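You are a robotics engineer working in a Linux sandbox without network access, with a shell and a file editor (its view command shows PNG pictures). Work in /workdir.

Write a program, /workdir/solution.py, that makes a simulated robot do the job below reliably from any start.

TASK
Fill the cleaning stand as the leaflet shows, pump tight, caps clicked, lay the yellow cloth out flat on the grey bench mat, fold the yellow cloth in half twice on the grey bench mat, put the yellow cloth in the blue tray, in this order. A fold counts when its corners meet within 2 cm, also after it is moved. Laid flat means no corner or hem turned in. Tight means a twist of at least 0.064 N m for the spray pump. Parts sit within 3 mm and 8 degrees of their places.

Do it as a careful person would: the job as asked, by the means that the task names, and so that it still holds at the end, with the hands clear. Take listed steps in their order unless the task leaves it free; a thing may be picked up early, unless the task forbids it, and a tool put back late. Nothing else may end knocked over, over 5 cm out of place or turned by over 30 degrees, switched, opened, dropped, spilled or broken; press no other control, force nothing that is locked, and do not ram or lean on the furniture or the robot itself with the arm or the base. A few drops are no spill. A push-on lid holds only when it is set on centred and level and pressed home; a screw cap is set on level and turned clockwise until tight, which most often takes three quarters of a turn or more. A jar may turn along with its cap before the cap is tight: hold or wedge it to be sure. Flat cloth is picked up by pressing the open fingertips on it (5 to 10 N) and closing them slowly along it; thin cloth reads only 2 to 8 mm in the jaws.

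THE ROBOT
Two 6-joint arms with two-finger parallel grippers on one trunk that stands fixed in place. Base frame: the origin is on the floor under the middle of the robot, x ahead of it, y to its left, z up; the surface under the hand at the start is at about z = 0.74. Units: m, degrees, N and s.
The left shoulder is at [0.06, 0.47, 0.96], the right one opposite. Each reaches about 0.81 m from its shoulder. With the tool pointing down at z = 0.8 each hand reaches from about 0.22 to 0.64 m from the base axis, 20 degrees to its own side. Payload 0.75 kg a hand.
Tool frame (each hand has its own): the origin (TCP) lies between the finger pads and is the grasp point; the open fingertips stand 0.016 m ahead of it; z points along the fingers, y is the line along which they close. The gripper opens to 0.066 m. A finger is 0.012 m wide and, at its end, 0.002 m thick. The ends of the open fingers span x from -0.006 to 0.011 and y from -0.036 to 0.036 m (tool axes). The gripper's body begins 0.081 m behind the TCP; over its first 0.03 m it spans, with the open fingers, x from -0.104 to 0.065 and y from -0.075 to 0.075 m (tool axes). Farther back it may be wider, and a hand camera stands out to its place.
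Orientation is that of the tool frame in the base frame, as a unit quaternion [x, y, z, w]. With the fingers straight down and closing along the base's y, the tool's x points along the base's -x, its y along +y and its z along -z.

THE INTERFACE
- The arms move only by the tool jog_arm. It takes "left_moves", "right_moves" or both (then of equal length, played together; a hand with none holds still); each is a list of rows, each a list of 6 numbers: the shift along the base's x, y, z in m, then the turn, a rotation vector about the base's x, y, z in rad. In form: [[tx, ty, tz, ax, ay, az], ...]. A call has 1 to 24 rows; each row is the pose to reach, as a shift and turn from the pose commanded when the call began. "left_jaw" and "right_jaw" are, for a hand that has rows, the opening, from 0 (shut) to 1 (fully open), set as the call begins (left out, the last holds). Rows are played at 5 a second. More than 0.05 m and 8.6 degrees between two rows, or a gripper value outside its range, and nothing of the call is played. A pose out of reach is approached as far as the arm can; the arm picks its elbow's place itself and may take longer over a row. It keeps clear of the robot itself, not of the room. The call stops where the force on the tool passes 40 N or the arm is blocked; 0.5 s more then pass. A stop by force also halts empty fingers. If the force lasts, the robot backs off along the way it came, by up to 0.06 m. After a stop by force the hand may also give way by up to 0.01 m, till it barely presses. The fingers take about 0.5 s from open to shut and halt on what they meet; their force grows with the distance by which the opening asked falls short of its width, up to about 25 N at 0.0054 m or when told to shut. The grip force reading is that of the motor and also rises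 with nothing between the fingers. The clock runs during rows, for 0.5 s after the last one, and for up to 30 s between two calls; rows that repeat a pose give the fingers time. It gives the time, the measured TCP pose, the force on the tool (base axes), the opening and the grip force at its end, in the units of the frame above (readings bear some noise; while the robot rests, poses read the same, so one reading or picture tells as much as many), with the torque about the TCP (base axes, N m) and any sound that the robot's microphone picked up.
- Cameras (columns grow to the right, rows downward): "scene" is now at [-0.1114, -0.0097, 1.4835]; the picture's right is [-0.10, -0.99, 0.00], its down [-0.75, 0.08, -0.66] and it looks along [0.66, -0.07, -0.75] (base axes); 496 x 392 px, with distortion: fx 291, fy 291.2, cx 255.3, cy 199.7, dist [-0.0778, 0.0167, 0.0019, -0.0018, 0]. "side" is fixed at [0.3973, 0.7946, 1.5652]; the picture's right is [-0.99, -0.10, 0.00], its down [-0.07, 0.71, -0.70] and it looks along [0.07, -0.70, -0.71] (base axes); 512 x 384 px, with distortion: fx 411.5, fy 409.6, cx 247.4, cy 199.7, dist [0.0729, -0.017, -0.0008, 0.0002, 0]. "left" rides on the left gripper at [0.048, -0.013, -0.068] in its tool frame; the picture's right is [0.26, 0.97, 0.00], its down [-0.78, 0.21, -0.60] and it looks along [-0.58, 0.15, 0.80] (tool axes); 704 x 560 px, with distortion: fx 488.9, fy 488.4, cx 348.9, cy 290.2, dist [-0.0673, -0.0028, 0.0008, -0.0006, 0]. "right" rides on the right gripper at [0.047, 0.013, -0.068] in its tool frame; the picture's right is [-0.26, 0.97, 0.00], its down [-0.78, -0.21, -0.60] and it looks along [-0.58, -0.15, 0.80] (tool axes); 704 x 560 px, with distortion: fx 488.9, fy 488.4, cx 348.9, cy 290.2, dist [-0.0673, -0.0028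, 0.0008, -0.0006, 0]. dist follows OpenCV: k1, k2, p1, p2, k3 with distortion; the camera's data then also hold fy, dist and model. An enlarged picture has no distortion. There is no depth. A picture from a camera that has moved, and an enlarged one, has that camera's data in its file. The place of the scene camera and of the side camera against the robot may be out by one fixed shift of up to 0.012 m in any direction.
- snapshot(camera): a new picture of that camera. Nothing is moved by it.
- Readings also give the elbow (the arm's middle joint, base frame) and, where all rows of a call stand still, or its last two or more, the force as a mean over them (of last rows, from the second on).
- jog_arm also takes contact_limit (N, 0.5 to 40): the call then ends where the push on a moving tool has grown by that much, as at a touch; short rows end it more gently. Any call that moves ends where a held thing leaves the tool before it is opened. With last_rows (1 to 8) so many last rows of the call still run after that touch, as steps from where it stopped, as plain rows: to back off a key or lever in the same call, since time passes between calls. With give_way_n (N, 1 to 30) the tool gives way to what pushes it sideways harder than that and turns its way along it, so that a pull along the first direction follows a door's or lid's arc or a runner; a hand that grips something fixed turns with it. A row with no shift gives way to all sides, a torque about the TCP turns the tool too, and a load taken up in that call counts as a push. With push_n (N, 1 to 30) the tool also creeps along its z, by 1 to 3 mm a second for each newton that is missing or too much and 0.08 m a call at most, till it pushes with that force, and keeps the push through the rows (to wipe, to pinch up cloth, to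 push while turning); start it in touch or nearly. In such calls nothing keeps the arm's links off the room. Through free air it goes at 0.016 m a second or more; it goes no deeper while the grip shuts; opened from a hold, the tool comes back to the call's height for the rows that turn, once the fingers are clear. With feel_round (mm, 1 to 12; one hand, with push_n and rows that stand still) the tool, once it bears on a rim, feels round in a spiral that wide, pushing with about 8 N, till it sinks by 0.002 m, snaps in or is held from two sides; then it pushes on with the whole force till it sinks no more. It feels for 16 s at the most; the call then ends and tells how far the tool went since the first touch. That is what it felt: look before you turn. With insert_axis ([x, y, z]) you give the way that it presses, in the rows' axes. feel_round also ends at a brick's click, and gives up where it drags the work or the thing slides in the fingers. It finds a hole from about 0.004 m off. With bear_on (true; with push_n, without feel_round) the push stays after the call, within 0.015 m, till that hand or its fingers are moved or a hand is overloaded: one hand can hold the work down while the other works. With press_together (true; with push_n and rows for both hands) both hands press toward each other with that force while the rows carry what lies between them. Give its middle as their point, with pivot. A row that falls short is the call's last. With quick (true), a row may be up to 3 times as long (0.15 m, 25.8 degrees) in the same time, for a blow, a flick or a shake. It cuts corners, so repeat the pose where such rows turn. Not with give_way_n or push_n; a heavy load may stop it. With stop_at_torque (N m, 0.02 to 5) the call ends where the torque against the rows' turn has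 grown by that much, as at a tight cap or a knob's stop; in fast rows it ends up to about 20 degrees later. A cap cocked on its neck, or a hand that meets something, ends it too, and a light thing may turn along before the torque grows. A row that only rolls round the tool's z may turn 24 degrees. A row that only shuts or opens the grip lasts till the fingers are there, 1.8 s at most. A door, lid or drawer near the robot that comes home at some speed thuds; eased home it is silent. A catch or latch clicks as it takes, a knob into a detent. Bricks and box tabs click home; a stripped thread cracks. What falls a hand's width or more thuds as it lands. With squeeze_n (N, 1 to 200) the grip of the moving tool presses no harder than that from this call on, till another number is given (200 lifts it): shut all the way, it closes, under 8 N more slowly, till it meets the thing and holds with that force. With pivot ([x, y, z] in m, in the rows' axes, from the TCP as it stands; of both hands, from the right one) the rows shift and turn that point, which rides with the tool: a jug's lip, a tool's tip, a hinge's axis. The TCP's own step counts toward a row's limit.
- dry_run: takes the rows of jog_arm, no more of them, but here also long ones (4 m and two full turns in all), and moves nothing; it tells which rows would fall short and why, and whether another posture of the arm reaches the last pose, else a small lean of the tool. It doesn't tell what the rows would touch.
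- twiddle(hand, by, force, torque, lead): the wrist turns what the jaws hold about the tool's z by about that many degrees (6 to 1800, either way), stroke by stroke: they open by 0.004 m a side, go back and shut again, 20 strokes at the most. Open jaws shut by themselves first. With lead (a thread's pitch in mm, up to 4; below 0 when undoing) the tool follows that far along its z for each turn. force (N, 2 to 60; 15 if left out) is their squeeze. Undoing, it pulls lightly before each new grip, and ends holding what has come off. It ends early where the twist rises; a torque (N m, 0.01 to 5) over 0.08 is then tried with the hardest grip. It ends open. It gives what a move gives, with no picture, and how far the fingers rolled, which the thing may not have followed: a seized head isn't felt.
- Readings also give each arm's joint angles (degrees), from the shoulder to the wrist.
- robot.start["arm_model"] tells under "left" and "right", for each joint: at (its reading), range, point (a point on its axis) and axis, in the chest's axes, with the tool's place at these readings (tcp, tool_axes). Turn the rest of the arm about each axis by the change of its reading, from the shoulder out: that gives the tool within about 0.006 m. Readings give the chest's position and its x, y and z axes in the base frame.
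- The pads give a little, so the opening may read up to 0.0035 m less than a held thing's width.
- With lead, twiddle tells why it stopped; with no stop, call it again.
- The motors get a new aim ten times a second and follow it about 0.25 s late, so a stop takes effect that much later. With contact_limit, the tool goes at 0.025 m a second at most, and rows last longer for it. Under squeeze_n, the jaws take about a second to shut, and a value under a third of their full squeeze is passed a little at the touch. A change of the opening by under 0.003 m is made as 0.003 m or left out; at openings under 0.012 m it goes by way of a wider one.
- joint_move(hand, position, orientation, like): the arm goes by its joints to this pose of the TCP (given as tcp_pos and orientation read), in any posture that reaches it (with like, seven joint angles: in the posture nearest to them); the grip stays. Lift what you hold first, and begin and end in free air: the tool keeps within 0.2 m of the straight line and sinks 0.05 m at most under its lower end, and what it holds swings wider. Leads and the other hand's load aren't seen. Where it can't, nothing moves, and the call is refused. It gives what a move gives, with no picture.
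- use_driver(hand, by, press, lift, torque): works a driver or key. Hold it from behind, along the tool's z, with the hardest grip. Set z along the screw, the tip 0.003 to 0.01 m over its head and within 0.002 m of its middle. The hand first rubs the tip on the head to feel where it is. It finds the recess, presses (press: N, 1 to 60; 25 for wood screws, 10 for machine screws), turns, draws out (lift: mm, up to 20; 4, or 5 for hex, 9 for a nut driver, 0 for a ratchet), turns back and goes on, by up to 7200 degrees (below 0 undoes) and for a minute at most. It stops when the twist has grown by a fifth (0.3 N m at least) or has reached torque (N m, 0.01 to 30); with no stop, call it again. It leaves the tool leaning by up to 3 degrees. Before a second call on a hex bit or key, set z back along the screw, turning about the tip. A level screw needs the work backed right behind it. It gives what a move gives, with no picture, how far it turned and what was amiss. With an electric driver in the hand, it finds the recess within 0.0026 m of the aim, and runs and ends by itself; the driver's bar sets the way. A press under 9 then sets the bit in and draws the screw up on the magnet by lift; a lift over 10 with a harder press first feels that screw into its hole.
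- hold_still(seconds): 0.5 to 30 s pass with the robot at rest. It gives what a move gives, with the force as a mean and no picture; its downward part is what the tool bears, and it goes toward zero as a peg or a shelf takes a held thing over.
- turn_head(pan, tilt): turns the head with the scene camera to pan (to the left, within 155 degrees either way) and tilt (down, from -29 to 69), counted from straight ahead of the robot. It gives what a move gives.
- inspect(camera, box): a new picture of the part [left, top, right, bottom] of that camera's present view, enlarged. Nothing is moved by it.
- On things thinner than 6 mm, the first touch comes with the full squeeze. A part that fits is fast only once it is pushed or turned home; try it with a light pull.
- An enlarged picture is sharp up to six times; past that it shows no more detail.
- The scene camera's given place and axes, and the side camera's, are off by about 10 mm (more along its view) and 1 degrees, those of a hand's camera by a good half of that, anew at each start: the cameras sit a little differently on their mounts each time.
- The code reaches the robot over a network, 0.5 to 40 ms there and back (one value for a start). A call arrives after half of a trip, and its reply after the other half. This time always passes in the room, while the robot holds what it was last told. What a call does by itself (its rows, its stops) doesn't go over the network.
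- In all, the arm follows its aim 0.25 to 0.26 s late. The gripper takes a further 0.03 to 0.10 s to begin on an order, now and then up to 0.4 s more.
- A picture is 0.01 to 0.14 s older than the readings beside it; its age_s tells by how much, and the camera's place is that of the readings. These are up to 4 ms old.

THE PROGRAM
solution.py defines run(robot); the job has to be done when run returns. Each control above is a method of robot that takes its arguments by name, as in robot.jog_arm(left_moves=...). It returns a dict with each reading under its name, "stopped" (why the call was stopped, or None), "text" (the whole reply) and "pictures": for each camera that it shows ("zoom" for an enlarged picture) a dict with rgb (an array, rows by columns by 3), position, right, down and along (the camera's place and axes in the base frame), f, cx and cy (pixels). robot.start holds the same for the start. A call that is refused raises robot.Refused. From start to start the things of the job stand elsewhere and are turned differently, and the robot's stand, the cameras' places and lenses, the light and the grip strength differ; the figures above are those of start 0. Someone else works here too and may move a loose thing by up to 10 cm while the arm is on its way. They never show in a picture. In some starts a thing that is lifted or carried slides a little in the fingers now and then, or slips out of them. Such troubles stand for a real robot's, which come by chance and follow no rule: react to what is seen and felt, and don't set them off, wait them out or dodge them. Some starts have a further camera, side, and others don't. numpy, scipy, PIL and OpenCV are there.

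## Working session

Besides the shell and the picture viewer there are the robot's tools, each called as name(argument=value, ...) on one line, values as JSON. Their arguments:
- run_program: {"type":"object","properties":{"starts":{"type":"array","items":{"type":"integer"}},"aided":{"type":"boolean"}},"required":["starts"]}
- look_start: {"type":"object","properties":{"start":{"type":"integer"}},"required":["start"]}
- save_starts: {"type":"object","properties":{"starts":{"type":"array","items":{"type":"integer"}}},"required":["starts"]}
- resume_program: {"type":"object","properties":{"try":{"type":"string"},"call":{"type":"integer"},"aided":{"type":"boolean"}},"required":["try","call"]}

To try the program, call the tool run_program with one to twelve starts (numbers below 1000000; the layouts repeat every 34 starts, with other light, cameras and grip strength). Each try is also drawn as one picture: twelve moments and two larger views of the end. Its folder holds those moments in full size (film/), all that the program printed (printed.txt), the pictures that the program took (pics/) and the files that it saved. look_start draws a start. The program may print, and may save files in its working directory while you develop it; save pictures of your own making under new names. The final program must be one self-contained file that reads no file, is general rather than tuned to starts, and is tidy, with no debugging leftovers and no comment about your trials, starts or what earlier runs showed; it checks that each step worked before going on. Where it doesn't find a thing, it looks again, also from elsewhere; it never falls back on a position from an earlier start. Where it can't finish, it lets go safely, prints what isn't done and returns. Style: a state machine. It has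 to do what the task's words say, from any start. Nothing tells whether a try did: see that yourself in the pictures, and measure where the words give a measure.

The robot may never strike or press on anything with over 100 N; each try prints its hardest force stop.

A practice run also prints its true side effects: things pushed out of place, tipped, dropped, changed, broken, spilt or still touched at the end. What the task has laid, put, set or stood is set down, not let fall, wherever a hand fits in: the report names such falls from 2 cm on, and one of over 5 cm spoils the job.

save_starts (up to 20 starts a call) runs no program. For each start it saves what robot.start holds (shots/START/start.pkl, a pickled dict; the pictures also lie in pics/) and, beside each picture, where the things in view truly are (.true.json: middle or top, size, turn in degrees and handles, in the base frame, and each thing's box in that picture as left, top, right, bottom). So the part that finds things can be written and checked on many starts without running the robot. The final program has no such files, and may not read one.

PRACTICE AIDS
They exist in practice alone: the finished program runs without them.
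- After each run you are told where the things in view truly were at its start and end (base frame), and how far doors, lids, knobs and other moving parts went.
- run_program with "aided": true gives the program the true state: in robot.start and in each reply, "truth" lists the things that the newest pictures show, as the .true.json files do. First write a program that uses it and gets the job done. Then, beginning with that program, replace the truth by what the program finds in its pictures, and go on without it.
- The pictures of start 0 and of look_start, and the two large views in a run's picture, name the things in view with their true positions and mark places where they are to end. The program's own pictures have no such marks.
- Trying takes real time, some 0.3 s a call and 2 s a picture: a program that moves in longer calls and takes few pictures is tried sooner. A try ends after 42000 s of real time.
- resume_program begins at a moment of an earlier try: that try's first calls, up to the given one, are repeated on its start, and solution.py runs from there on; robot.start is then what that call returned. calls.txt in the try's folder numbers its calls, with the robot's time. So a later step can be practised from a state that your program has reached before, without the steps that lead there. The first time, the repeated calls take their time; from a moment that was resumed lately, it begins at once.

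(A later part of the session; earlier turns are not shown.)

```bash
cd /workdir/dev; cat > t_log.py <<'E'
import sys
from dv import *
R=Run(sys.argv[1]); a,b=int(sys.argv[2]),int(sys.argv[3]); h=sys.argv[4] if len(sys.argv)>4 else 'left'
cmd=None
for n,(name,e) in enumerate(R.L):
    k=e['args']
    if name=='joint_move' and k['hand']==h: cmd=Pose(k['position'],Rotation.from_quat(k['orientation']).as_matrix())
    if name=='jog_arm' and h+'_moves' in k:
        m=np.array(k[h+'_moves'][-1]); cmd=Pose(cmd.p+m[:3],turn(m[3:])@cmd.R)
    if a<=n<=b and name not in('snapshot','inspect'):
        got=forward(h,R.q[n][h])
        print(n,name,len(k.get(h+'_moves',[])),'t %.1f'%e['t'],'cmd q',(inverse(h,cmd)/DEG).round(1),'q',(R.q[n][h]/DEG).round(1),'err',(cmd.offset_to(got)[:3]*1e3).round(1),'F',e[h+'_contact_force'],e.get('stopped') or '')
E
python3 t_log.py 009_start2 47 75; grep -h "first touch" ../runs/009_start{9,13}/notes.txt | sed 's/the commanded pose is now the measured one//' | cut -c1-330
```

```text
48 jog_arm 23 t 63.6 cmd q [ -71.4   24.5  148.3  111.6   40.3 -147.5] q [ -71.4   12.5  148.4   97.    37.8 -129.3] err [ 1.   0.8 35.3] F [0.5, -0.4, 4.2] 
50 jog_arm 6 t 65.5 cmd q [ -59.1   36.4  139.5  127.7   40.8 -154.1] q [ -59.5   26.8  141.3  117.8   36.5 -141.8] err [-3.1  4.5 32. ] F [-3.6, 4.5, 7.2] 
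51 jog_arm 1 t 66.2 cmd q [ -58.9   36.4  139.6  127.9   40.9 -154.1] q [ -59.1   26.9  141.2  118.4   36.6 -142.1] err [-1.5  3.3 32.2] F [-1.4, -0.4, 2.6] 
52 jog_arm 1 t 66.9 cmd q [ -59.    36.4  139.8  127.8   41.  -154.2] q [ -59.1   26.9  141.2  118.4   36.6 -142.1] err [-0.5  2.6 32.3] F [2.2, -1.3, 1.2] 
53 jog_arm 1 t 67.6 cmd q [ -59.1   36.4  139.9  127.7   41.1 -154.3] q [ -59.1   26.9  141.2  118.5   36.6 -142.2] err [-0.   2.1 32.5] F [1.3, -3.8, 0.6] 
54 jog_arm 1 t 68.3 cmd q [ -59.2   36.4  140.   127.7   41.1 -154.4] q [ -59.1   26.9  141.4  118.4   36.6 -142.1] err [ 0.   2.9 32. ] F [0.8, -1.4, -2.4] 
55 jog_arm 2 t 70.5 cmd q [ -59.2   36.4  140.   127.7   41.1 -154.4] q [ -59.2   26.9  141.4  117.7   36.6 -141.6] err [-0.5  4.2 31.8] F [0.6, 0.8, 1.2] 
56 jog_arm 1 t 71.4 cmd q [ -59.2   36.4  140.   127.7   41.1 -154.4] q [ -59.2   26.9  141.4  117.7   36.7 -141.6] err [-0.5  4.2 31.9] F [0.9, 0.7, 1.2] 
57 jog_arm 5 t 72.9 cmd q [ -72.9   12.7  148.6   95.3   39.7 -130. ] q [ -72.4    2.9  147.2   80.7   39.9 -110.7] err [ 0.8  2.7 29.4] F [4.7, -8.1, -6.7] 
58 jog_arm 11 t 75.7 cmd q [ 28.2 -21.6 110.3   5.4  91.7  28.5] q [ 27.9 -21.2 104.1   5.7  97.5  29.2] err [-0.  -0.2 31.1] F [-4.0, -3.1, -6.5] 
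61 jog_arm 24 t 81.4 cmd q [-41.2  10.5 134.2  77.2  58.2 -92.2] q [-40.6   3.8 132.1  71.8  60.9 -81.9] err [-0.3  4.6 34.2] F [0.4, -1.9, 4.3] 
62 jog_arm 12 t 84.3 cmd q [ -72.8   25.   148.   109.6   40.2 -147.7] q [ -72.2   13.3  147.6   94.2   38.9 -128.1] err [ 5.6  2.4 37. ] F [1.5, -1.8, 4.2] 
64 jog_arm 6 t 86.2 cmd q [ -58.3   36.5  138.8  127.5   40.1 -153.1] q [ -58.    26.7  140.2  116.6   36.3 -139.8] err [ 2.3  6.1 35. ] F [-4.6, 4.2, 5.8] 
65 jog_arm 1 t 86.9 cmd q [ -59.4   36.5  139.3  126.9   40.4 -153.5] q [ -58.6   26.8  140.1  116.    36.3 -139.8] err [ 4.6  4.9 34.7] F [1.2, 0.7, 1.7] 
66 jog_arm 1 t 87.6 cmd q [ -59.7   36.5  139.5  126.7   40.5 -153.7] q [ -59.2   26.8  140.1  115.3   36.4 -139.6] err [ 4.6  3.2 34.9] F [2.5, 1.2, 2.2] 
67 jog_arm 1 t 88.3 cmd q [ -59.7   36.5  139.7  126.7   40.6 -153.8] q [ -59.2   26.8  140.2  115.4   36.4 -139.6] err [ 5.   2.1 35. ] F [1.2, -4.6, 2.0] 
68 jog_arm 1 t 89.1 cmd q [ -59.7   36.5  139.8  126.7   40.7 -153.8] q [ -59.2   26.8  140.5  115.5   36.6 -139.8] err [ 4.6  3.  34.7] F [2.3, -3.9, 3.2] 
69 jog_arm 2 t 91.0 cmd q [ -59.7   36.5  139.8  126.7   40.7 -153.8] q [ -58.9   26.8  140.6  116.    36.6 -139.9] err [ 5.4  4.1 34.6] F [0.8, -3.3, -0.6] 
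70 jog_arm 1 t 91.9 cmd q [ -59.7   36.5  139.8  126.7   40.7 -153.8] q [ -59.1   26.8  140.6  116.    36.6 -140.1] err [ 4.8  3.5 34.6] F [2.7, -2.8, 1.3] 
71 jog_arm 5 t 93.4 cmd q [ -73.8   12.8  148.    93.4   40.3 -129.3] q [ -72.3    3.1  146.4   79.6   41.2 -109.9] err [ 5.5  4.3 31.9] F [4.1, -8.0, -7.1] 
72 jog_arm 11 t 96.2 cmd q [ 28.2 -21.6 110.3   5.4  91.7  28.5] q [ 27.1 -21.1 103.9   6.3  96.8  28.3] err [ 3.2  1.1 32. ] F [-4.9, -3.0, -8.0] 
75 jog_arm 18 t 100.5 cmd q [-59.6  58.7  50.7   4.5  60.4   1.1] q [-59.3  55.9  50.1   5.8  64.5   1.1] err [ 4.5  8.5 29.6] F [-9.1, 16.8, 0.1] 
[38 51s]   < jog_arm stopped in row 2 (left hand): it sank and bears again, or is held from two sides;  | the left tool went since the first touch: [0.0, -0.0005, -0.0198] / stopped in row 2 (left hand): it sank and bears again, or is held from two sides; the commanded pose is now the measured one
[63 96s]   < jog_arm  | the left tool went since the first touch: [-0.0011, 0.001, -0.0033]
[100 255s]   < jog_arm  | the left tool went since the first touch: [0.0026, -0.0019, -0.0043]
[119 291s]   < jog_arm  | the left tool went since the first touch: [-0.001, 0.0023, -0.0023]
[137 328s]   < jog_arm  | the left tool went since the first touch: [-0.0022, 0.0005, -0.0011]
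[155 363s]   < jog_arm  | the left tool went since the first touch: [0.0018, -0.0007, 0.0]
[175 388s]   < jog_arm stopped in row 2 (left hand): it sank and bears again, or is held from two sides;  | the left tool went since the first touch: [0.0011, 0.0018, -0.0061] / stopped in row 2 (left hand): it sank and bears again, or is held from two sides; the commanded pose is now the measured one
[38 52s]   < jog_arm stopped in row 2 (left hand): it sank and bears again, or is held from two sides;  | the left tool went since the first touch: [-0.0003, -0.0005, -0.0198] / stopped in row 2 (left hand): it sank and bears again, or is held from two sides; the commanded pose is now the measured one
[62 98s]   < jog_arm  | the left tool went since the first touch: [0.0, -0.0004, -0.0024]
[92 201s]   < jog_arm  | the left tool went since the first touch: [-0.0014, 0.0006, -0.0023]
[111 238s]   < jog_arm  | the left tool went since the first touch: [0.0, 0.0006, -0.0062]
[130 276s]   < jog_arm  | the left tool went since the first touch: [-0.0004, 0.002, -0.002]
[149 300s]   < jog_arm stopped in row 2 (left hand): it sank and bears again, or is held from two sides;  | the left tool went since the first touch: [-0.0001, -0.0138, -0.0475] / heard: snap / stopped in row 2 (left hand): it sank and bears again, or is held from two sides; the commanded pose is now the measured one
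[172 333s]   < jog_arm stopped in row 2 (left hand): it sank and bears again, or is held from two sides;  | the left tool went since the first touch: [0.0011, 0.0003, -0.0233] / stopped in row 2 (left hand): it sank and bears again, or is held from two sides; the commanded pose is now the measured one
```

```bash
cd /workdir/dev; cat > t_k.py <<'E'
import sys,glob
from dv import *
X=[];Y=[];G=[]
for d in sorted(glob.glob('../runs/009*')):
    if d.endswith('start4') or d.endswith('start2'): continue
    R=Run(d.split('/')[-1]); h='left'; cmd=None
    for n,(name,e) in enumerate(R.L):
        k=e['args']
        if name=='joint_move' and k['hand']==h: cmd=Pose(k['position'],Rotation.from_quat(k['orientation']).as_matrix())
        if name=='twiddle' or 'push_n' in k or e.get('stopped'): cmd=None
        if name=='jog_arm' and h+'_moves' in k and cmd is not None:
            m=np.array(k[h+'_moves'][-1]); cmd=Pose(cmd.p+m[:3],turn(m[3:])@cmd.R)
            q=R.q[n][h]; lag=(inverse(h,cmd)-q)/DEG
            if abs(lag).max()<3 and q[2]>30*DEG:
                X.append(lag); Y.append(jacobian(h,q).T@np.r_[e[h+'_contact_force'],e[h+'_wrist_torque']])
                _,w,t,ax=chain(h,q); G.append([(length((w-SHOULDER[h])[:2])+length((t.p-SHOULDER[h])[:2]))/2,*(-np.cross(ax[3:5],t.p-w)[:,2])])
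X=np.array(X);Y=np.array(Y);G=np.array(G); print(len(X))
for j in range(6):
    A=np.c_[Y[:,j],np.ones(len(X)),G]
    c=np.linalg.lstsq(A,X[:,j],rcond=None)[0]; print(j,'lag = tau*%.3f'%c[0],c[1:].round(2),'res %.2f'%np.std(X[:,j]-A@c),'tau range',Y[:,j].min().round(2),Y[:,j].max().round(2),'lag',X[:,j].min().round(2),X[:,j].max().round(2))
import matplotlib; matplotlib.use('Agg'); import matplotlib.pyplot as P
f,a=P.subplots(2,3,figsize=(12,7))
for j in range(6): a.flat[j].plot(Y[:,j],X[:,j],'.',ms=3); a.flat[j].grid()
P.tight_layout(); P.savefig('../out/k.png',dpi=80)
E
python3 t_k.py
```

```text
505
0 lag = tau*-0.103 [ 0.12 -0.23 -0.9   0.02] res 0.16 tau range -4.43 3.07 lag -0.52 1.14
1 lag = tau*-0.134 [-0.28 -0.68 -0.57 -0.24] res 0.61 tau range -11.74 4.34 lag -2.93 1.53
2 lag = tau*-0.102 [-0.47  0.55 -0.08  0.12] res 0.35 tau range -8.23 7.36 lag -1.77 1.5
3 lag = tau*-0.161 [-0.08  0.1  -2.12 -0.49] res 0.18 tau range -1.31 1.26 lag -1.08 0.79
4 lag = tau*0.003 [ 0.27 -0.8   0.14 -1.22] res 0.35 tau range -5.85 5.96 lag -1.53 0.86
5 lag = tau*-2.125 [ 0.07 -0.14  0.72  0.74] res 0.25 tau range -0.1 0.19 lag -1.07 1.08Traceback (most recent call last):
  File "/workdir/dev/t_k.py", line 21, in <module>
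    import matplotlib; matplotlib.use('Agg'); import matplotlib.pyplot as P
    ^^^^^^^^^^^^^^^^^
ModuleNotFoundError: No module named 'matplotlib'
```

```bash
cd /workdir/runs; tail -22 009_start9/notes.txt | sed 's/lag \[[^]]*\]//' | cut -c1-200; ls 009_start9/img | tail -8; cd ../dev; python3 mont.py ../out/m.png 3 460 $(ls ../runs/009_start9/img/* | tail -5) ../runs/009_start4/img/0024.png
```

```text
[150 341s]   sight 0.7981651376146789 0.647887323943662 [-0.03  0.11  0.06] [ 0.03 -0.22  0.03]
[150 341s]   in hand 0.8817204301075269 [ 0.02 -0.06  0.02] 0.6669077399681662
[151 343s]   over p [549.93 164.05 839.49] err [-0.98 -0.91 -2.41] [0.08 0.52 0.07]  F [5.1, -2.5, 3.9] T [0.26, 0.25, -0.05] w 0.0243
[154 345s]   foot err [-0.21  0.09 -4.6 ]
[155 363s]   < jog_arm  | the left tool went since the first touch: [0.0018, -0.0007, 0.0]
[155 363s]   in p [554.28 163.77 831.39] err [ 3.37 -1.18  5.48] [-0.73 -0.18  0.62]  F [-5.3, 3.3, 14.6] T [0.12, 0.3, -0.03] w 0.0243
[160 366s]   mounted green cap 0.8373983739837398 0.9840141 [-0.49 -0.14  4.88] 0.279860730038032
[160 366s]   TRUTH ([0.549, 0.173, 0.82], 0, -5.0, [0.812, 0.828]) ([0.549, 0.173, 0.783], 0, 21.0, [0.745, 0.82])
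[160 366s] PLAN dust blower left True cost 26 tilt [10, 10] q [-31.79  28.46 114.53   0.94  47.03   3.52] [ -32.5    68.97   35.72   -8.36   69.26 -125.95] 0.1s
[162 370s]   hover dust blower 0.9367088607594937 0.97915643 [-0.32  0.38  0.74]
[163 372s]   at [ 0.56 -0.16  1.08]
[163 372s]   settled [ 0.56 -0.16  1.08]
[164 374s]   width 40.5 45.193291582274725
[169 381s]   sight 0.8285714285714286 0.8954802259887006 [0.86 0.35 0.22] [-0.9  -0.56 -0.78]
[169 381s]   in hand 0.6898395721925134 [-0.07 -0.36  1.26] 0.36858244910689764
[170 383s]   over p [549.14 127.89 819.58] err [-0.64  1.92 -3.94] [0.3  0.24 0.09]  F [1.0, -0.5, 3.4] T [0.26, 0.3, -0.01] w 0.0393
[174 386s]   foot err [-0.84  0.02 -7.16]
[175 388s]   < jog_arm stopped in row 2 (left hand): it sank and bears again, or is held from two sides; the commanded pose is now the measured one | the left tool went since the first touch: [0.0011,
[175 388s]   in p [552.09 126.11 809.38] err [ 2.31  0.14 13.36] [-0.19 -0.8   0.11]  F [11.8, -7.3, 1.4] T [-0.09, 0.08, 0.02] w 0.0378
[180 392s]   mounted dust blower 0.2163265306122449 0.8173155 [ 0.35  0.15 16.06] 0.5427703682955987
[180 392s]   TRUTH ([0.55, 0.138, 0.818], 12, -62.0, [0.753, 0.882]) None
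[182 399s] END wall 849 cpu 17
0150.png
0159.png
0160.png
0162.png
0168.png
0169.png
0179.png
0180.png
```

View /workdir/out/m.png

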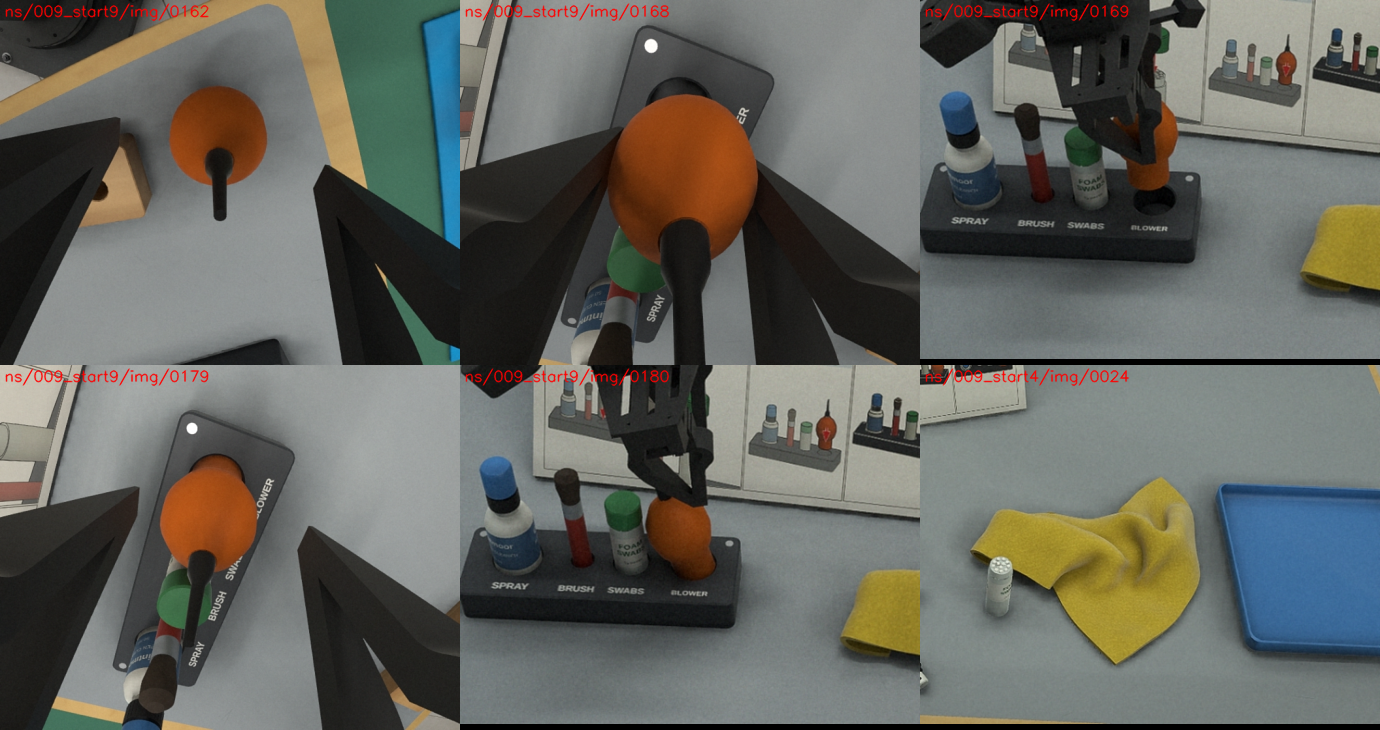

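```bash
cd /workdir
cat dev/e_cloth.py dev/e3.py; ls runs/008_start13/img runs/008_start18/img | head -40
```

```text
exec(open('/workdir/dev/e_common.py').read())
import os
S=int(os.getcwd().split('start')[-1])
TIP=np.array([0.0035,0,0.016])
def tip_floor(R,w):
    pts=np.array([[x,y,16.2] for x in (-1.5,9) for y in (-w*500,w*500)])*MM
    return (pts@R.T)[:,2].min()
def ok(h,P,bend=20):
    q=inverse(h,P); return q[2]>bend*DEG and abs(q[5])<165*DEG and q[4]<120*DEG
def pinch_pose(h,pt,close,w):
    best=None
    for skew in np.array([0,10,-10,20,-20,30,-30,40,-40])*DEG:
        yaw=bearing(close)+np.pi/2+skew
        if heading(yaw)@(pt-SHOULDER[h])<0: yaw+=np.pi
        for tilt in np.arange(0,42,2)*DEG:
            R=tool_down(yaw,tilt); p=pt-R@TIP; p[2]=TABLE-tip_floor(R,w)
            if ok(h,Pose(p,R)):
                cost=tilt+1.5*abs(skew)
                if best is None or cost<best[0]: best=(cost,Pose(p,R),tilt/DEG,skew/DEG)
                break
    if best: note('pinch',h,pt*100,'tilt,skew',best[2:])
def held_at(h,tip,R):
    ax=np.cross(unit(at_height(tip-SHOULDER[h],0)),UP)
    for t in np.arange(0,100,1)*DEG:
        R2=turn(ax*t)@R; P=Pose(tip-R2@TIP,R2)
        if ok(h,P,24): return P
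    raise Trouble('reach %s %s'%(h,tip))
def upright(R): return turn_between(R[:,2],-UP)@R
def carry(c,tips,Rs,step=0.03):
    """tips: {hand: list of waypoints}; Rs: {hand: list of untilted R}"""
    n=len(next(iter(tips.values()))); paths={h:[] for h in tips}
    cur={h:(c.arms[h].pose.world(TIP),upright(c.arms[h].pose.R)) for h in tips}
    for k in range(n):
        m=int(np.ceil(max(max(length(tips[h][k]-cur[h][0])/step,length(rotvec_of(Rs[h][k]@cur[h][1].T))/(7*DEG)) for h in tips)))or 1
        for h in tips:
            a,b=Pose(*cur[h]),Pose(tips[h][k],Rs[h][k])
            for s in np.arange(1,m+1)/m:
                x=a.toward(b,s); paths[h].append(held_at(h,x.p,x.R))
            cur[h]=(b.p,b.R)
    c.follow(paths)
def jaws(c,J,rows=1): c.play({h:[c.arms[h].aim]*rows for h in J},J)
def pinch(c,P,w=0.045,depth=0.002):
    c.move_both({h:p.shifted([0,0,0.12]) for h,p in P.items()},0.045,{h:w for h in P})
    c.move_both({h:p.shifted([0,0,0.025]) for h,p in P.items()})
    c.move_both({h:p.shifted([0,0,-depth]) for h,p in P.items()},0.012)
    for h in P: rep(c,h,'down')
    jaws(c,{h:w*0.5 for h in P}); jaws(c,{h:0 for h in P},2)
    c.move_both({h:p.shifted([0,0,0.03]) for h,p in P.items()},0.015)
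    note('widths',[c.arms[h].width for h in P])
    return all(c.arms[h].width>0.001 for h in P)
def release(c,H,w=0.025):
    jaws(c,{h:w for h in H},2)
    c.move_both({h:c.arms[h].pose.shifted([0,0,0.05]) for h in H},0.025)
    c.move_both({h:held_at(h,c.arms[h].pose.world(TIP)+[0,0,0.1],upright(c.arms[h].pose.R)) for h in H},0.045)
    c.move_both({h:PARK[h] for h in H},0.047)
def look(c,tag,ctr,r=0.22):
    c.shot('scene',c.box_around('scene',ctr,r)); t=TAP.truth['yellow cloth']; C=np.array(t['own_corners'])
    note('LOOK',tag,t['lies_open'],'top',t['top_z'],C.ravel()*100); return C,np.array(t['centre'])
def resume_cell(robot,run):
    import harness
    L=harness.read_log(run); 
    robot.start['pictures']=dict({k:dict(v,rgb=np.zeros((560,704,3),np.uint8) if k in HANDS else np.zeros((392,496,3),np.uint8)) for k,v in L[0][1]['pics'].items()})
    for n,e in L:
        for t in e.get('truth',[]):
            if t['name'] not in robot.truth: robot.truth[t['name']]=t
    c=Cell(robot); c.calibration.values=pickle.load(open(run+'/cal.pkl','rb')); pickle.dump(c.calibration.values,open('cal.pkl','wb'))
    for h in HANDS: c.anchor(h,PARK[h].shifted([0,0,0.01]))
    c.shot('scene'); return c
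exec(open('/workdir/dev/e_cloth.py').read())
def exp(robot):
    c,st=quick_cal(robot); T=robot.truth
    tx,ty=T['blue tray']['centre'][:2]; xn=tx-0.175; yc=ty+0.285; mid=np.array([xn+0.15,yc,0.74])
    c.move_both(PARK); c.call('turn_head',pan=float(np.degrees(bearing(mid+[0.11,0,0]))),tilt=50); c.shot('scene')
    C,ctr=look(c,'begin',mid)
    def spots(C,ctr):
        along=unit(at_height(C[2]-C[3],0)); inw=np.cross(UP,along); inw*=np.sign(inw@(ctr-C[3]))
        return along,inw,C[3]+along*0.018+inw*0.015,C[2]-along*0.018+inw*0.015
    along,inw,a,b=spots(C,ctr)
    PL=pinch_pose('left',a,inw,0.045)
    if PL is None:
        pinch(c,{'right':pinch_pose('right',a,inw,0.045)}); R=upright(c.arms['right'].pose.R)
        carry(c,{'right':[np.array([a[0],a[1]+0.1,0.78]),np.array([xn+0.03,ty+0.38,0.75])]},{'right':[R,rot_z(-0.4)@R]}); release(c,['right'])
        C,ctr=look(c,'moved',mid); along,inw,a,b=spots(C,ctr); PL=pinch_pose('left',a,inw,0.045)
    good=pinch(c,{'left':PL,'right':pinch_pose('right',b,inw,0.045)}); look(c,'pinched',mid)
    rot=rot_z(wrap(-np.pi/2-bearing(along))); Rs={h:rot@upright(c.arms[h].pose.R) for h in HANDS}
    def both(*pts,step=0.03): carry(c,{h:[np.array([x,yc+s*sp/2,0.74+z]) for x,z,sp in pts] for h,s in zip(HANDS,(1,-1))},{h:[Rs[h]]*len(pts) for h in HANDS},step)
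    both((xn+0.14,0.22,0.23),(xn+0.17,0.34,0.25)); jaws(c,{h:0 for h in HANDS},3); look(c,'hang',np.array([xn+0.17,yc,0.93]),0.24)
    for h in HANDS: rep(c,h,'hang')
    both((xn+0.32,0.33,0.258)); both((xn+0.32,0.30,0.258),(xn+0.02,0.02,0.258),(xn+0.015,0.01,0.258),step=0.025)
    look(c,'down',mid); release(c,HANDS); C,ctr=look(c,'laid',mid)
runs/008_start13/img:
0004.png
0005.png
0006.png
0008.png
0009.png
0011.png
0012.png
0014.png
0015.png
0017.png
0018.png
0020.png
0021.png
0024.png
0025.png
0032.png
0035.png
0038.png
0043.png

runs/008_start18/img:
0004.png
0005.png
0006.png
0008.png
0009.png
0011.png
0012.png
0014.png
0015.png
0017.png
0018.png
0020.png
0021.png
0024.png
0025.png
0037.png
0044.png
0047.png
```

```bash
cd /workdir/dev; python3 mont.py ../out/m.png 4 380 ../runs/008_start13/img/00{25,32,35,43}.png ../runs/008_start18/img/00{25,37,44,47}.png; grep -h "LOOK\|down\|widths\|pinch" ../runs/008_start{13,18,15,17,9}/notes.txt | sed 's/lag \[[^]]*\]//' | cut -c1-190
```

```text
[25 29s] LOOK begin 0.33 top 0.794 [ 54.1   1.2  74.3  56.5  -9.5  74.3  57.4 -21.8  78.3  42.   -2.9  74.3]
[25 29s] pinch left [44.3  -3.35 74.3 ] tilt,skew (np.float64(12.0), np.float64(0.0))
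[25 29s] pinch right [ 57.43 -19.46  78.3 ] tilt,skew (np.float64(0.0), np.float64(0.0))
[28 35s] down p [444.3  -35.75 758.89] err [ 1.24 -2.19  3.17] [-0.62  0.1  -0.23]  F [-11.3  15.8   6.6] w 0.045
[28 35s] down p [ 578.94 -196.57  760.31] err [2.47 0.72 6.11] [-0.02 -0.83  0.22]  F [-20.8 -11.9   9. ] w 0.0454
[31 44s] widths [0.0047, 0.0029]
[32 44s] LOOK pinched 0.29 top 0.796 [ 54.1   1.2  74.3  56.5  -9.5  74.3  58.3 -20.7  77.5  43.3  -2.4  75.7]
[35 48s] LOOK hang 0.17 top 1.093 [ 46.1   4.4  83.8  46.8 -23.9  85.5  44.2 -23.9 108.4  43.9   4.1 106.4]
[38 55s] LOOK down 0.85 top 0.767 [ 53.7   5.4  74.3  51.9 -24.2  74.3  28.8 -24.   75.4  27.2   4.3  74.3]
[43 62s] LOOK laid 0.87 top 0.775 [ 53.8   5.4  74.3  52.  -24.2  74.3  27.9 -25.4  74.7  25.5   3.7  74.3]
[25 30s] LOOK begin 0.37 top 0.789 [ 39.6 -11.5  74.3  46.5 -19.1  74.3  56.1 -28.7  76.6  30.5 -24.8  74.3]
[25 30s] pinch right [ 32.51 -23.59  74.3 ] tilt,skew (np.float64(0.0), np.float64(0.0))
[28 35s] down p [ 329.88 -235.57  758.77] err [1.37 0.84 4.57] [ 0.18  0.1  -0.81]  F [-2.2 -0.9 19.6] w 0.0453
[31 43s] widths [0.0037]
[37 52s] LOOK moved 0.52 top 0.781 [ 39.7 -11.   74.3  45.7 -19.2  74.3  31.9 -32.1  74.3  23.9  -4.1  74.3]
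[37 52s] pinch left [25.84 -5.42 74.3 ] tilt,skew (np.float64(0.0), np.float64(0.0))
[37 52s] pinch right [ 32.85 -29.96  74.3 ] tilt,skew (np.float64(0.0), np.float64(0.0))
[40 58s] down p [258.52 -58.84 757.51] err [-0.81 -1.29  3.31] [-0.07  0.26  0.61]  F [-9.  25.9 10. ] w 0.045
[40 58s] down p [ 331.52 -293.7   758.84] err [4.01 2.51 4.64] [ 0.4  -0.55 -0.19]  F [-9.  -6.4 19.7] w 0.0447
[43 67s] widths [0.0053, 0.0046]
[44 67s] LOOK pinched 0.46 top 0.797 [ 39.7 -11.   74.3  45.4 -19.5  74.3  33.5 -31.6  76.8  25.2  -3.4  76.9]
[47 72s] LOOK hang 0.1 top 1.106 [ 38.3   1.9  86.8  41.  -26.2  82.2  39.6 -28.8 107.8  39.6   0.  107.3]
[50 78s] LOOK down 0.81 top 0.792 [ 43.6  -2.1  79.2  49.9 -26.9  74.3  24.2 -29.3  75.4  23.5  -0.1  75.4]
[55 86s] LOOK laid 0.89 top 0.793 [ 43.4  -2.   79.3  49.9 -26.9  74.3  20.9 -29.9  74.3  21.9  -0.9  74.3]
[25 29s] LOOK begin 0.24 top 0.818 [ 39.8  -6.   74.3  44.8 -14.3  74.3  53.4 -22.8  75.4  30.3 -11.8  75.2]
[25 29s] pinch left [ 32.57 -11.22  75.2 ] tilt,skew (np.float64(18.0), np.float64(0.0))
[25 29s] pinch right [ 52.42 -20.67  75.4 ] tilt,skew (np.float64(0.0), np.float64(0.0))
[28 37s] down p [ 325.09 -113.61  759.55] err [ 0.85 -2.11  3.37] [-0.66  0.12  0.58]  F [-7.9 22.6  7.5] w 0.0449
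[28 37s] down p [ 525.32 -207.59  755.44] err [-2.03  0.63  1.24] [ 0.15  0.26 -0.11]  F [-4.9 -4.4 10. ] w 0.0454
[31 45s] widths [0.0, 0.0045]
[32 45s] LOOK pinched 0.24 top 0.8 [ 39.8  -6.   74.3  44.8 -14.3  74.3  53.  -21.   77.8  30.8 -10.6  74.3]
[35 50s] LOOK hang 0.13 top 1.102 [ 45.1 -11.5  74.3  47.  -21.3  82.9  44.1 -23.7 108.8  47.1 -27.4  84.7]
[38 56s] LOOK down 0.33 top 0.789 [ 49.3 -13.   74.4  53.1 -18.9  75.9  28.2 -23.7  75.6  52.5 -22.6  76.3]
[43 64s] LOOK laid 0.34 top 0.788 [ 49.3 -13.   74.4  53.2 -18.9  75.8  25.  -20.5  77.7  52.5 -22.6  76.3]
[25 30s] LOOK begin 0.25 top 0.814 [ 51.2  -3.   74.3  55.5 -11.8  74.3  62.6 -22.8  74.4  48.2  -8.4  76.6]
[25 30s] pinch left [50.53 -8.61 76.6 ] tilt,skew (np.float64(34.0), np.float64(0.0))
[25 30s] pinch right [ 62.39 -20.47  74.4 ] tilt,skew (np.float64(29.999999999999996), np.float64(0.0))
[28 37s] down p [503.43 -84.54 787.91] err [ 2.37 -2.7  31.45] [-1.02 -0.59  0.38]  F [ 0.1 -0.1  7.3] w 0.0452
[28 37s] down p [ 623.2  -198.96  770.41] err [ 2.83  2.2  13.88] [ 0.92 -1.29 -0.1 ]  F [ 1.7 -0.6  4.6] w 0.0449
[31 44s] widths [0.0043, 0.0]
[32 44s] LOOK pinched 0.25 top 0.8 [ 51.4  -2.8  74.3  55.7 -12.   74.3  63.1 -21.9  74.3  48.9  -8.1  76.6]
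[35 50s] LOOK hang 0.14 top 1.079 [50.6  5.5 94.  39.8  2.8 80.4 39.3  0.3 79.8 49.7  5.4 93.5]
[38 56s] LOOK down 0.29 top 0.791 [40.7 10.7 76.7 52.2  6.  74.8 50.6  4.2 74.3 40.6  7.  76.6]
[43 64s] LOOK laid 0.3 top 0.785 [41.2 10.7 76.2 52.3  6.  74.8 50.6  4.2 74.3 40.7  7.1 76.5]
[25 30s] LOOK begin 0.38 top 0.79 [ 49.   -1.8  74.3  56.4  -9.4  74.3  64.5 -23.6  75.6  41.  -12.4  74.3]
[25 30s] pinch left [ 43.27 -11.82  74.3 ] tilt,skew (np.float64(36.0), np.float64(0.0))
[25 30s] pinch right [ 63.52 -21.47  75.6 ] tilt,skew (np.float64(16.0), np.float64(0.0))
[28 37s] down p [ 427.27 -115.68  771.92] err [ 0.5  -0.3  15.53] [-0.38 -0.51  0.02]  F [ 0.7 -1.3  4.1] w 0.045
[28 37s] down p [ 633.11 -214.01  762.66] err [-1.15  0.25  6.61] [ 0.21  0.31 -0.22]  F [1.  0.9 3.9] w 0.045
[31 44s] widths [0.0, 0.0036]
[32 44s] LOOK pinched 0.36 top 0.789 [ 49.   -1.8  74.3  56.5  -9.4  74.3  65.1 -22.6  76.9  40.9 -13.2  74.3]
[35 50s] LOOK hang 0.15 top 1.098 [ 46.   -7.   74.3  44.7 -29.6  86.7  45.3 -23.3 107.4  38.6 -20.9  81.7]
[38 56s] LOOK down 0.33 top 0.783 [ 45.4 -13.2  74.3  52.4 -26.6  74.6  29.3 -23.9  75.5  53.4 -25.2  74.4]
[43 64s] LOOK laid 0.34 top 0.782 [ 45.4 -13.2  74.3  52.4 -26.6  74.6  26.9 -22.9  74.3  53.5 -25.1  74.4]
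```

View /workdir/out/m.png

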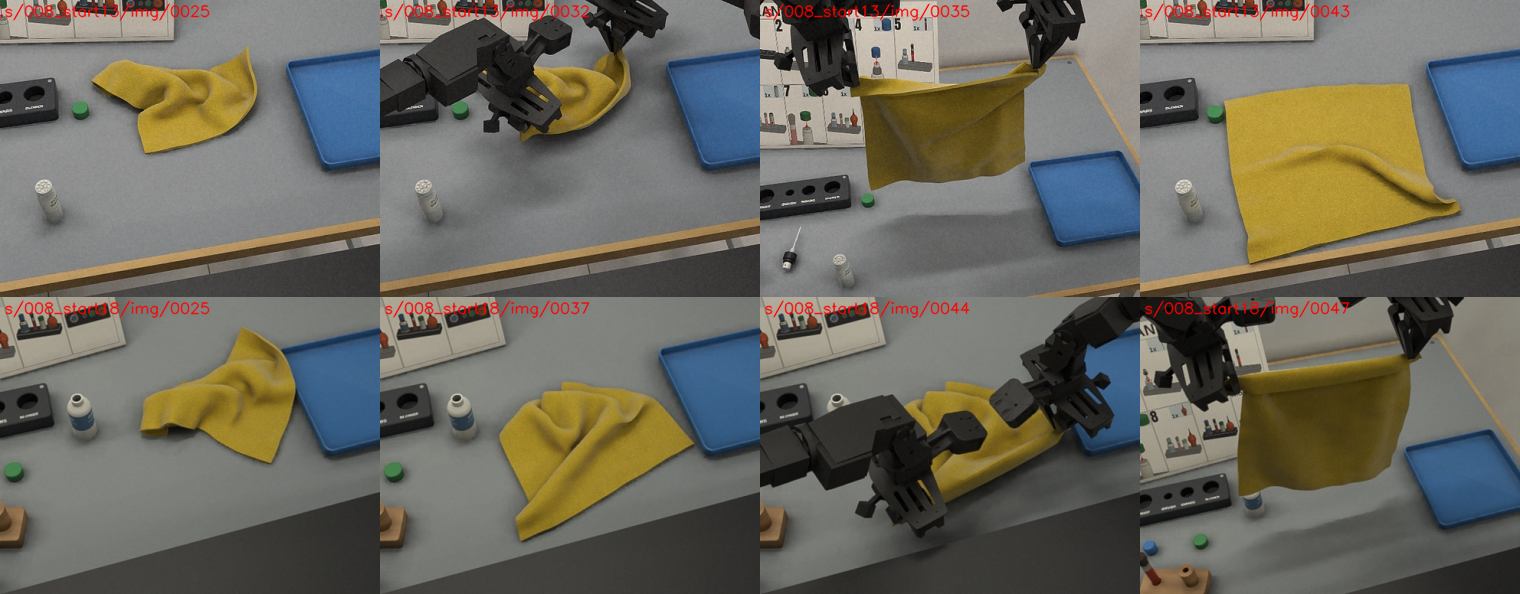

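```bash
cd /workdir; cat > parts/p80_outline.py <<'E'
# ---------------------------------------------------------------- seeing the cloth

CLOTH_SIDE, CLOTH_TOP = 0.30, TABLE + 0.003
OUTLINE_STEP = 0.002


def cloth_mask(view):
    """The pixels of the largest yellow patch."""
    redness, blueness, bright = np.moveaxis(tones(view), -1, 0)
    yellow = (blueness < -0.4) & (redness > -0.15) & (redness < 0.1 - 0.22 * blueness) & (bright > -1.8)
    yellow = cv2.morphologyEx(yellow.astype(np.uint8), cv2.MORPH_OPEN, np.ones((3, 3)))
    count, labels, stats, _ = cv2.connectedComponentsWithStats(yellow)
    if count < 2 or stats[1:, cv2.CC_STAT_AREA].max() < 300:
        raise Trouble("the cloth is not in sight")
    return ndimage.binary_fill_holes(labels == 1 + stats[1:, cv2.CC_STAT_AREA].argmax())


class Corner:
    """A corner of the cloth's outline: where it is, the ways along its two edges, and how like a sewn corner it is."""

    def __init__(self, points, index):
        self.index, self.place = index, points[index]
        near, far = (points.take(index + np.array([steps, -steps]), 0, mode="wrap") for steps in (5, 22))
        self.edges = unit(far - near)
        self.inward = unit(self.edges.sum(0))
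        self.tip_angle, self.angle = angle_between(*(near - self.place)), angle_between(*(far - self.place))
        self.quality = ramp(self.tip_angle, 140 * DEG, 100 * DEG) * ramp(self.angle, 135 * DEG, 100 * DEG)


class Outline:
    """The cloth's outline on the table, anticlockwise, as one picture shows it."""

    def __init__(self, view, height=CLOTH_TOP):
        self.view, self.mask = view, cloth_mask(view)
        pixels = max(cv2.findContours(self.mask.astype(np.uint8), cv2.RETR_EXTERNAL, cv2.CHAIN_APPROX_NONE)[0], key=len)[:, 0]
        self.whole = view.shows(pixels, 2).all()
        points = view.on_level(ndimage.gaussian_filter1d(pixels.astype(float), 1.2, 0, mode="wrap"), height)
        area = np.cross(points, np.roll(points, -1, 0))[:, 2].sum() / 2
        points, self.area = points[::int(np.sign(area))], abs(area)
        run = np.r_[0, np.cumsum(length(np.diff(points, axis=0)))]
        self.points = np.array([np.interp(np.arange(0, run[-1], OUTLINE_STEP), run, axis) for axis in points.T]).T
        self.middle = (self.points.min(0) + self.points.max(0)) / 2
        bend = sum(self.bends(steps) for steps in (4, 8, 14)) / 3
        peaks = np.flatnonzero((bend == ndimage.maximum_filter1d(bend, 25, mode="wrap")) & (bend > 35 * DEG))
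        self.corners = [Corner(self.points, index) for index in peaks]

    def bends(self, steps):
        """How far the outline turns left at each point, taken over so many steps either way."""
        before, after = self.points - np.roll(self.points, steps, 0), np.roll(self.points, -steps, 0) - self.points
        return np.arctan2(np.cross(before, after)[:, 2], (before * after).sum(1))

    def run_between(self, first, second):
        """The length of the outline from one corner on to the other."""
        return (second.index - first.index) % len(self.points) * OUTLINE_STEP
E
cd dev; cat > t_out.py <<'E'
import sys,glob
from dv import *
def show(v,T,tag,size=380):
    o=Outline(v); im=bgr(v); draw(im,v,o.points,(255,0,255),True)
    for c in o.corners:
        p=tuple(v.project(c.place).astype(int)); cv2.circle(im,p,5,(0,0,255),1); cv2.putText(im,'%.1f'%c.quality,(p[0]+6,p[1]-4),0,0.5,(0,0,255),2)
    if T:
        for k,c in enumerate(T['own_corners']): cv2.drawMarker(im,tuple(v.project(np.array(c)).astype(int)),(255,0,0),cv2.MARKER_TILTED_CROSS,9,2)
    px=v.project(o.points); lo=np.maximum(px.min(0)-35,0).astype(int); hi=(px.max(0)+35).astype(int); im=im[lo[1]:hi[1],lo[0]:hi[0]]
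    k=size/max(im.shape[:2]); im=cv2.resize(im,None,fx=k,fy=k,interpolation=cv2.INTER_AREA); out=np.zeros((size*3//4,size,3),np.uint8); im=im[:size*3//4]; out[:im.shape[0],:im.shape[1]]=im
    cv2.putText(out,'%s %.2f %s'%(tag,o.area/0.09,T and T['lies_open']),(3,14),0,0.45,(255,255,255),1); return out
def sheet(ims,cols,f='../out/m.png'):
    ims=ims+[ims[0]*0]*(-len(ims)%cols); cv2.imwrite(f,np.vstack([np.hstack(ims[i:i+cols]) for i in range(0,len(ims),cols)]))
if __name__=='__main__':
    ims=[]
    for d in sorted(glob.glob('../runs/009*')):
        if d.endswith('start4'): continue
        R=Run(d.split('/')[-1]); ims.append(show(masked(R,24),R.T[24]['yellow cloth'],d[-7:]))
    for r,ns in (('008_start13',(43,)),('008_start18',(37,55)),('008_start15',(43,)),('008_start17',(43,)),('008_start9',(43,)),('008_start19',(43,))):
        R=Run(r)
        for n in ns:
            try: ims.append(show(masked(R,n),R.T[n]['yellow cloth'],r))
            except Exception as e: print(r,n,e)
    sheet(ims,4)
E
python3 t_out.py
```

```text
(no output)
```

View /workdir/out/m.png

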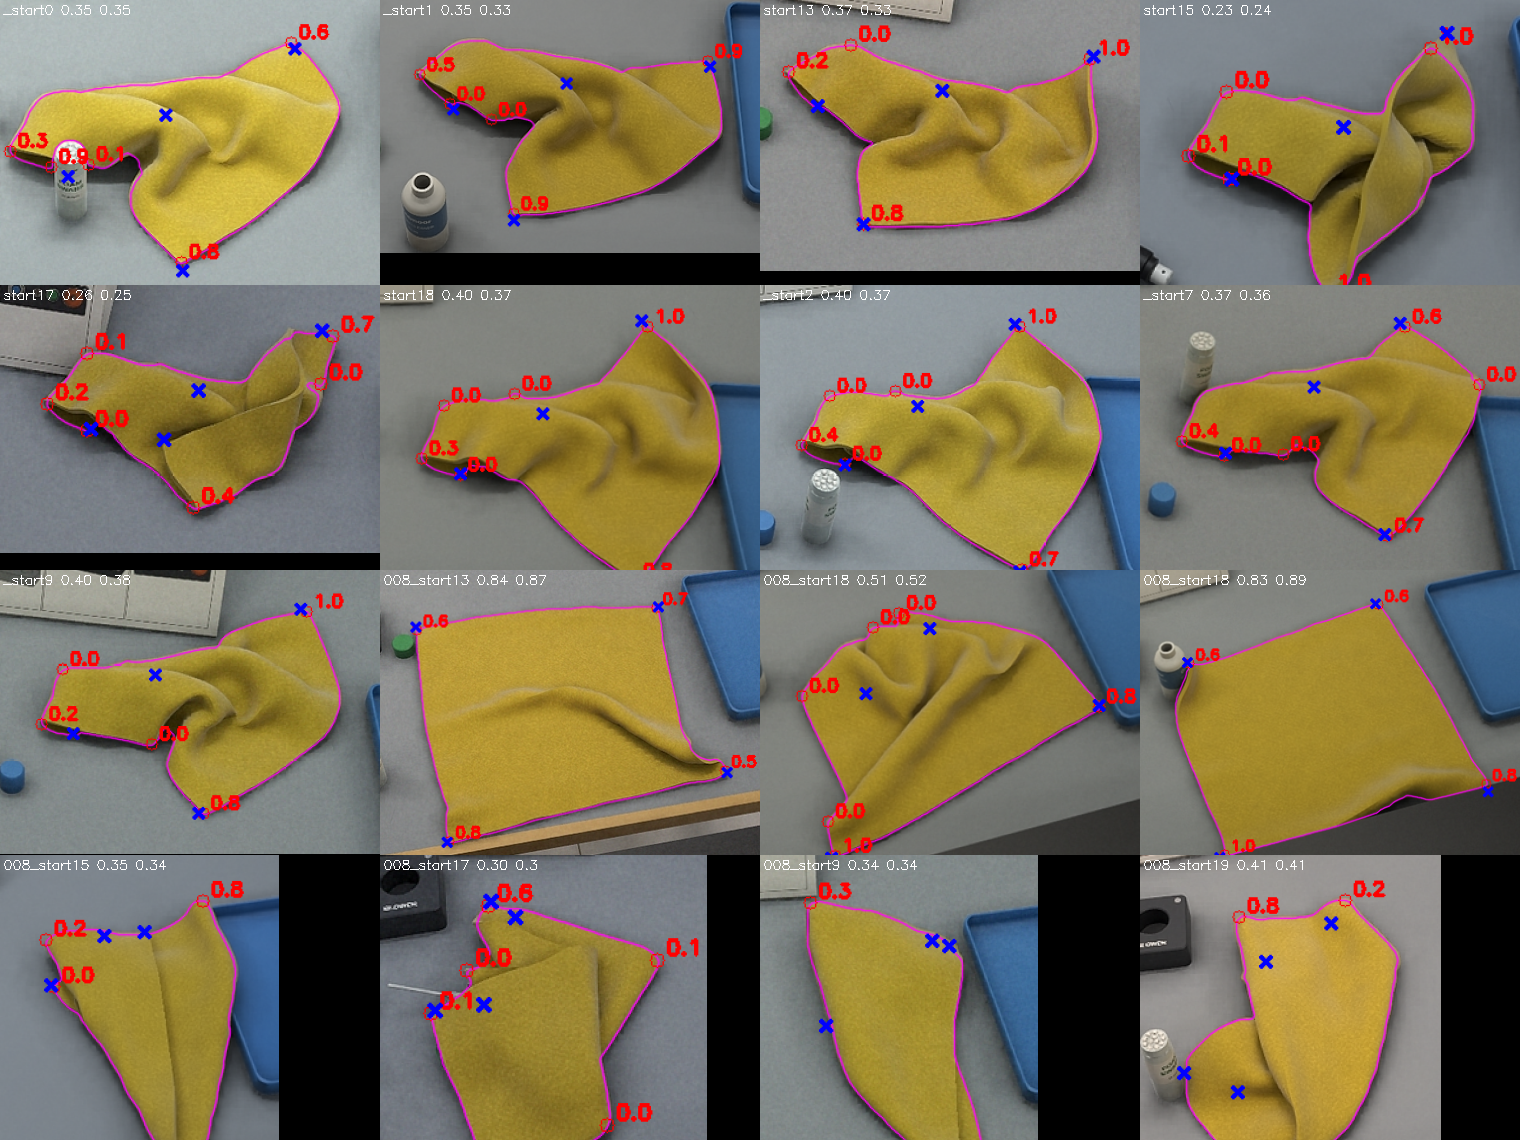

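```bash
cd /workdir/dev; cat t_plan.py | head -30; cat > t_lay.py <<'E'
import sys
sys.argv=sys.argv[:1]
from dv import *
src=open('t_plan.py').read(); exec(src[:src.index("if __name__")] if "if __name__" in src else src[:src.index('\nfor ')])
for s in range(34):
    b=layout(s); T=b.things; tx,ty,_=T['tray'].pose.p; x0=tx-0.17; yc=ty+0.29
    ys=np.arange(-0.15,0.151,0.01); xs=np.arange(0.2,0.5,0.002)
    d=T['leaflet'].distance(np.array([[[x0+x,yc+y,TABLE+0.004] for x in xs] for y in ys])); hit=[xs[np.argmax(r<0.003)] if (r<0.003).any() else 9 for r in d]
    yy=np.arange(0.1,0.4,0.002); d=T['block'].distance(np.array([[[x0+x,yc+y,TABLE+0.01] for x in np.arange(0,0.3,0.01)] for y in yy])).min(1)
    bt=T['stand'].pose.world([-0.0623,0.0044,0])
    print(s,'tray %.3f %.3f'%(tx,ty),'leaflet x-x0: left %.3f mid %.3f right %.3f'%(hit[-1],hit[15],hit[0]),'block y-yc %.3f x-x0 %.2f'%(yy[np.argmax(d<0.002)],T['block'].pose.p[0]-x0),'bottle r %.3f'%length((bt-SHOULDER['left'])[:2]))
E
python3 t_lay.py
```

```text
"""plan the whole stand phase on all layouts, from the true places"""
from dv import *
from tab import truth
import time,sys
np.set_printoptions(precision=0,suppress=True,linewidth=200)
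def layout(s):
    T=truth(s); b=Bench(None)
    tr=np.array(T['blue tray']['centre']) if 'blue tray' in T else np.array(T['grey bench mat']['top'])-[0.15,0.31,0]; tr[2]=TABLE
    b.things['stand']=Thing(FIXTURES['stand'][0],Pose(tr+[0.097,0.577,0],rot_z(-np.pi/2))); b.things['tray']=Thing(FIXTURES['tray'][0],Pose(tr,np.eye(3)))
    L=T.get('leaflet',dict(centre=tr+[0.28,0.5,0],yaw=-90)); yaw=(L['yaw']+90)*DEG; R=rot_z(yaw)@rot_y(-70*DEG)
    b.things['leaflet']=Thing(LEAFLET,Pose(at_height(L['centre'],0.8725)-0.048*heading(yaw),R))
    B=T['drilled block']; b.things['block']=Thing(FIXTURES['block'][0],Pose(at_height(B['centre'],TABLE),rot_z(B['yaw']*DEG)))
    b.things['post']=Thing(POST,Pose(at_height(2*np.array(B['centre'])-T['dust brush']['centre'],TABLE),np.eye(3)))
    for n,P in PARTS.items():
        t=T[n]
        if n=='spray pump':
            p=Pose([0,0,TABLE],rot_z(t['yaw']*DEG))*P.rests[0].pose; p=p.shifted((t['centre']-p.world(UP*0.044))*[1,1,0])
        else: p=Pose(at_height(t['centre'],t['foot_top_z'][0]),np.eye(3))
        b.things[n]=Thing(P.shape,p)
    d=CELLS-tr; b.mat=(d[...,0]>-0.187)&(d[...,1]>-0.13)&(d[...,1]<0.755)
    m=np.zeros(b.mat.shape,np.uint8); C=np.array(T['yellow cloth']['corners']+T['yellow cloth']['own_corners'])
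    cv2.fillConvexPoly(m,cv2.convexHull(np.rint((C[:,:2]-CELLS[0,0,:2])/CELL)[:,::-1].astype(np.int32)),1)
    b.heap=np.minimum(0.006*m+ndimage.distance_transform_edt(m)*CELL,0.055); return b,tr
if __name__=='__main__':
  for s in (map(int,sys.argv[1:]) if len(sys.argv)>1 else range(34)):
    b,tr=layout(s); F=Fitter(b); out='%2d %.2f '%(s,tr[1]); t0=time.time(); cur=dict(PARKED)
    for name in MOUNTS:
        out+='| '
        for k in range(3):
            try: t,d=F.plan(name)Traceback (most recent call last):
  File "/workdir/dev/t_lay.py", line 6, in <module>
    b=layout(s); T=b.things; tx,ty,_=T['tray'].pose.p; x0=tx-0.17; yc=ty+0.29
                   ^^^^^^^^
AttributeError: 'tuple' object has no attribute 'things'
```

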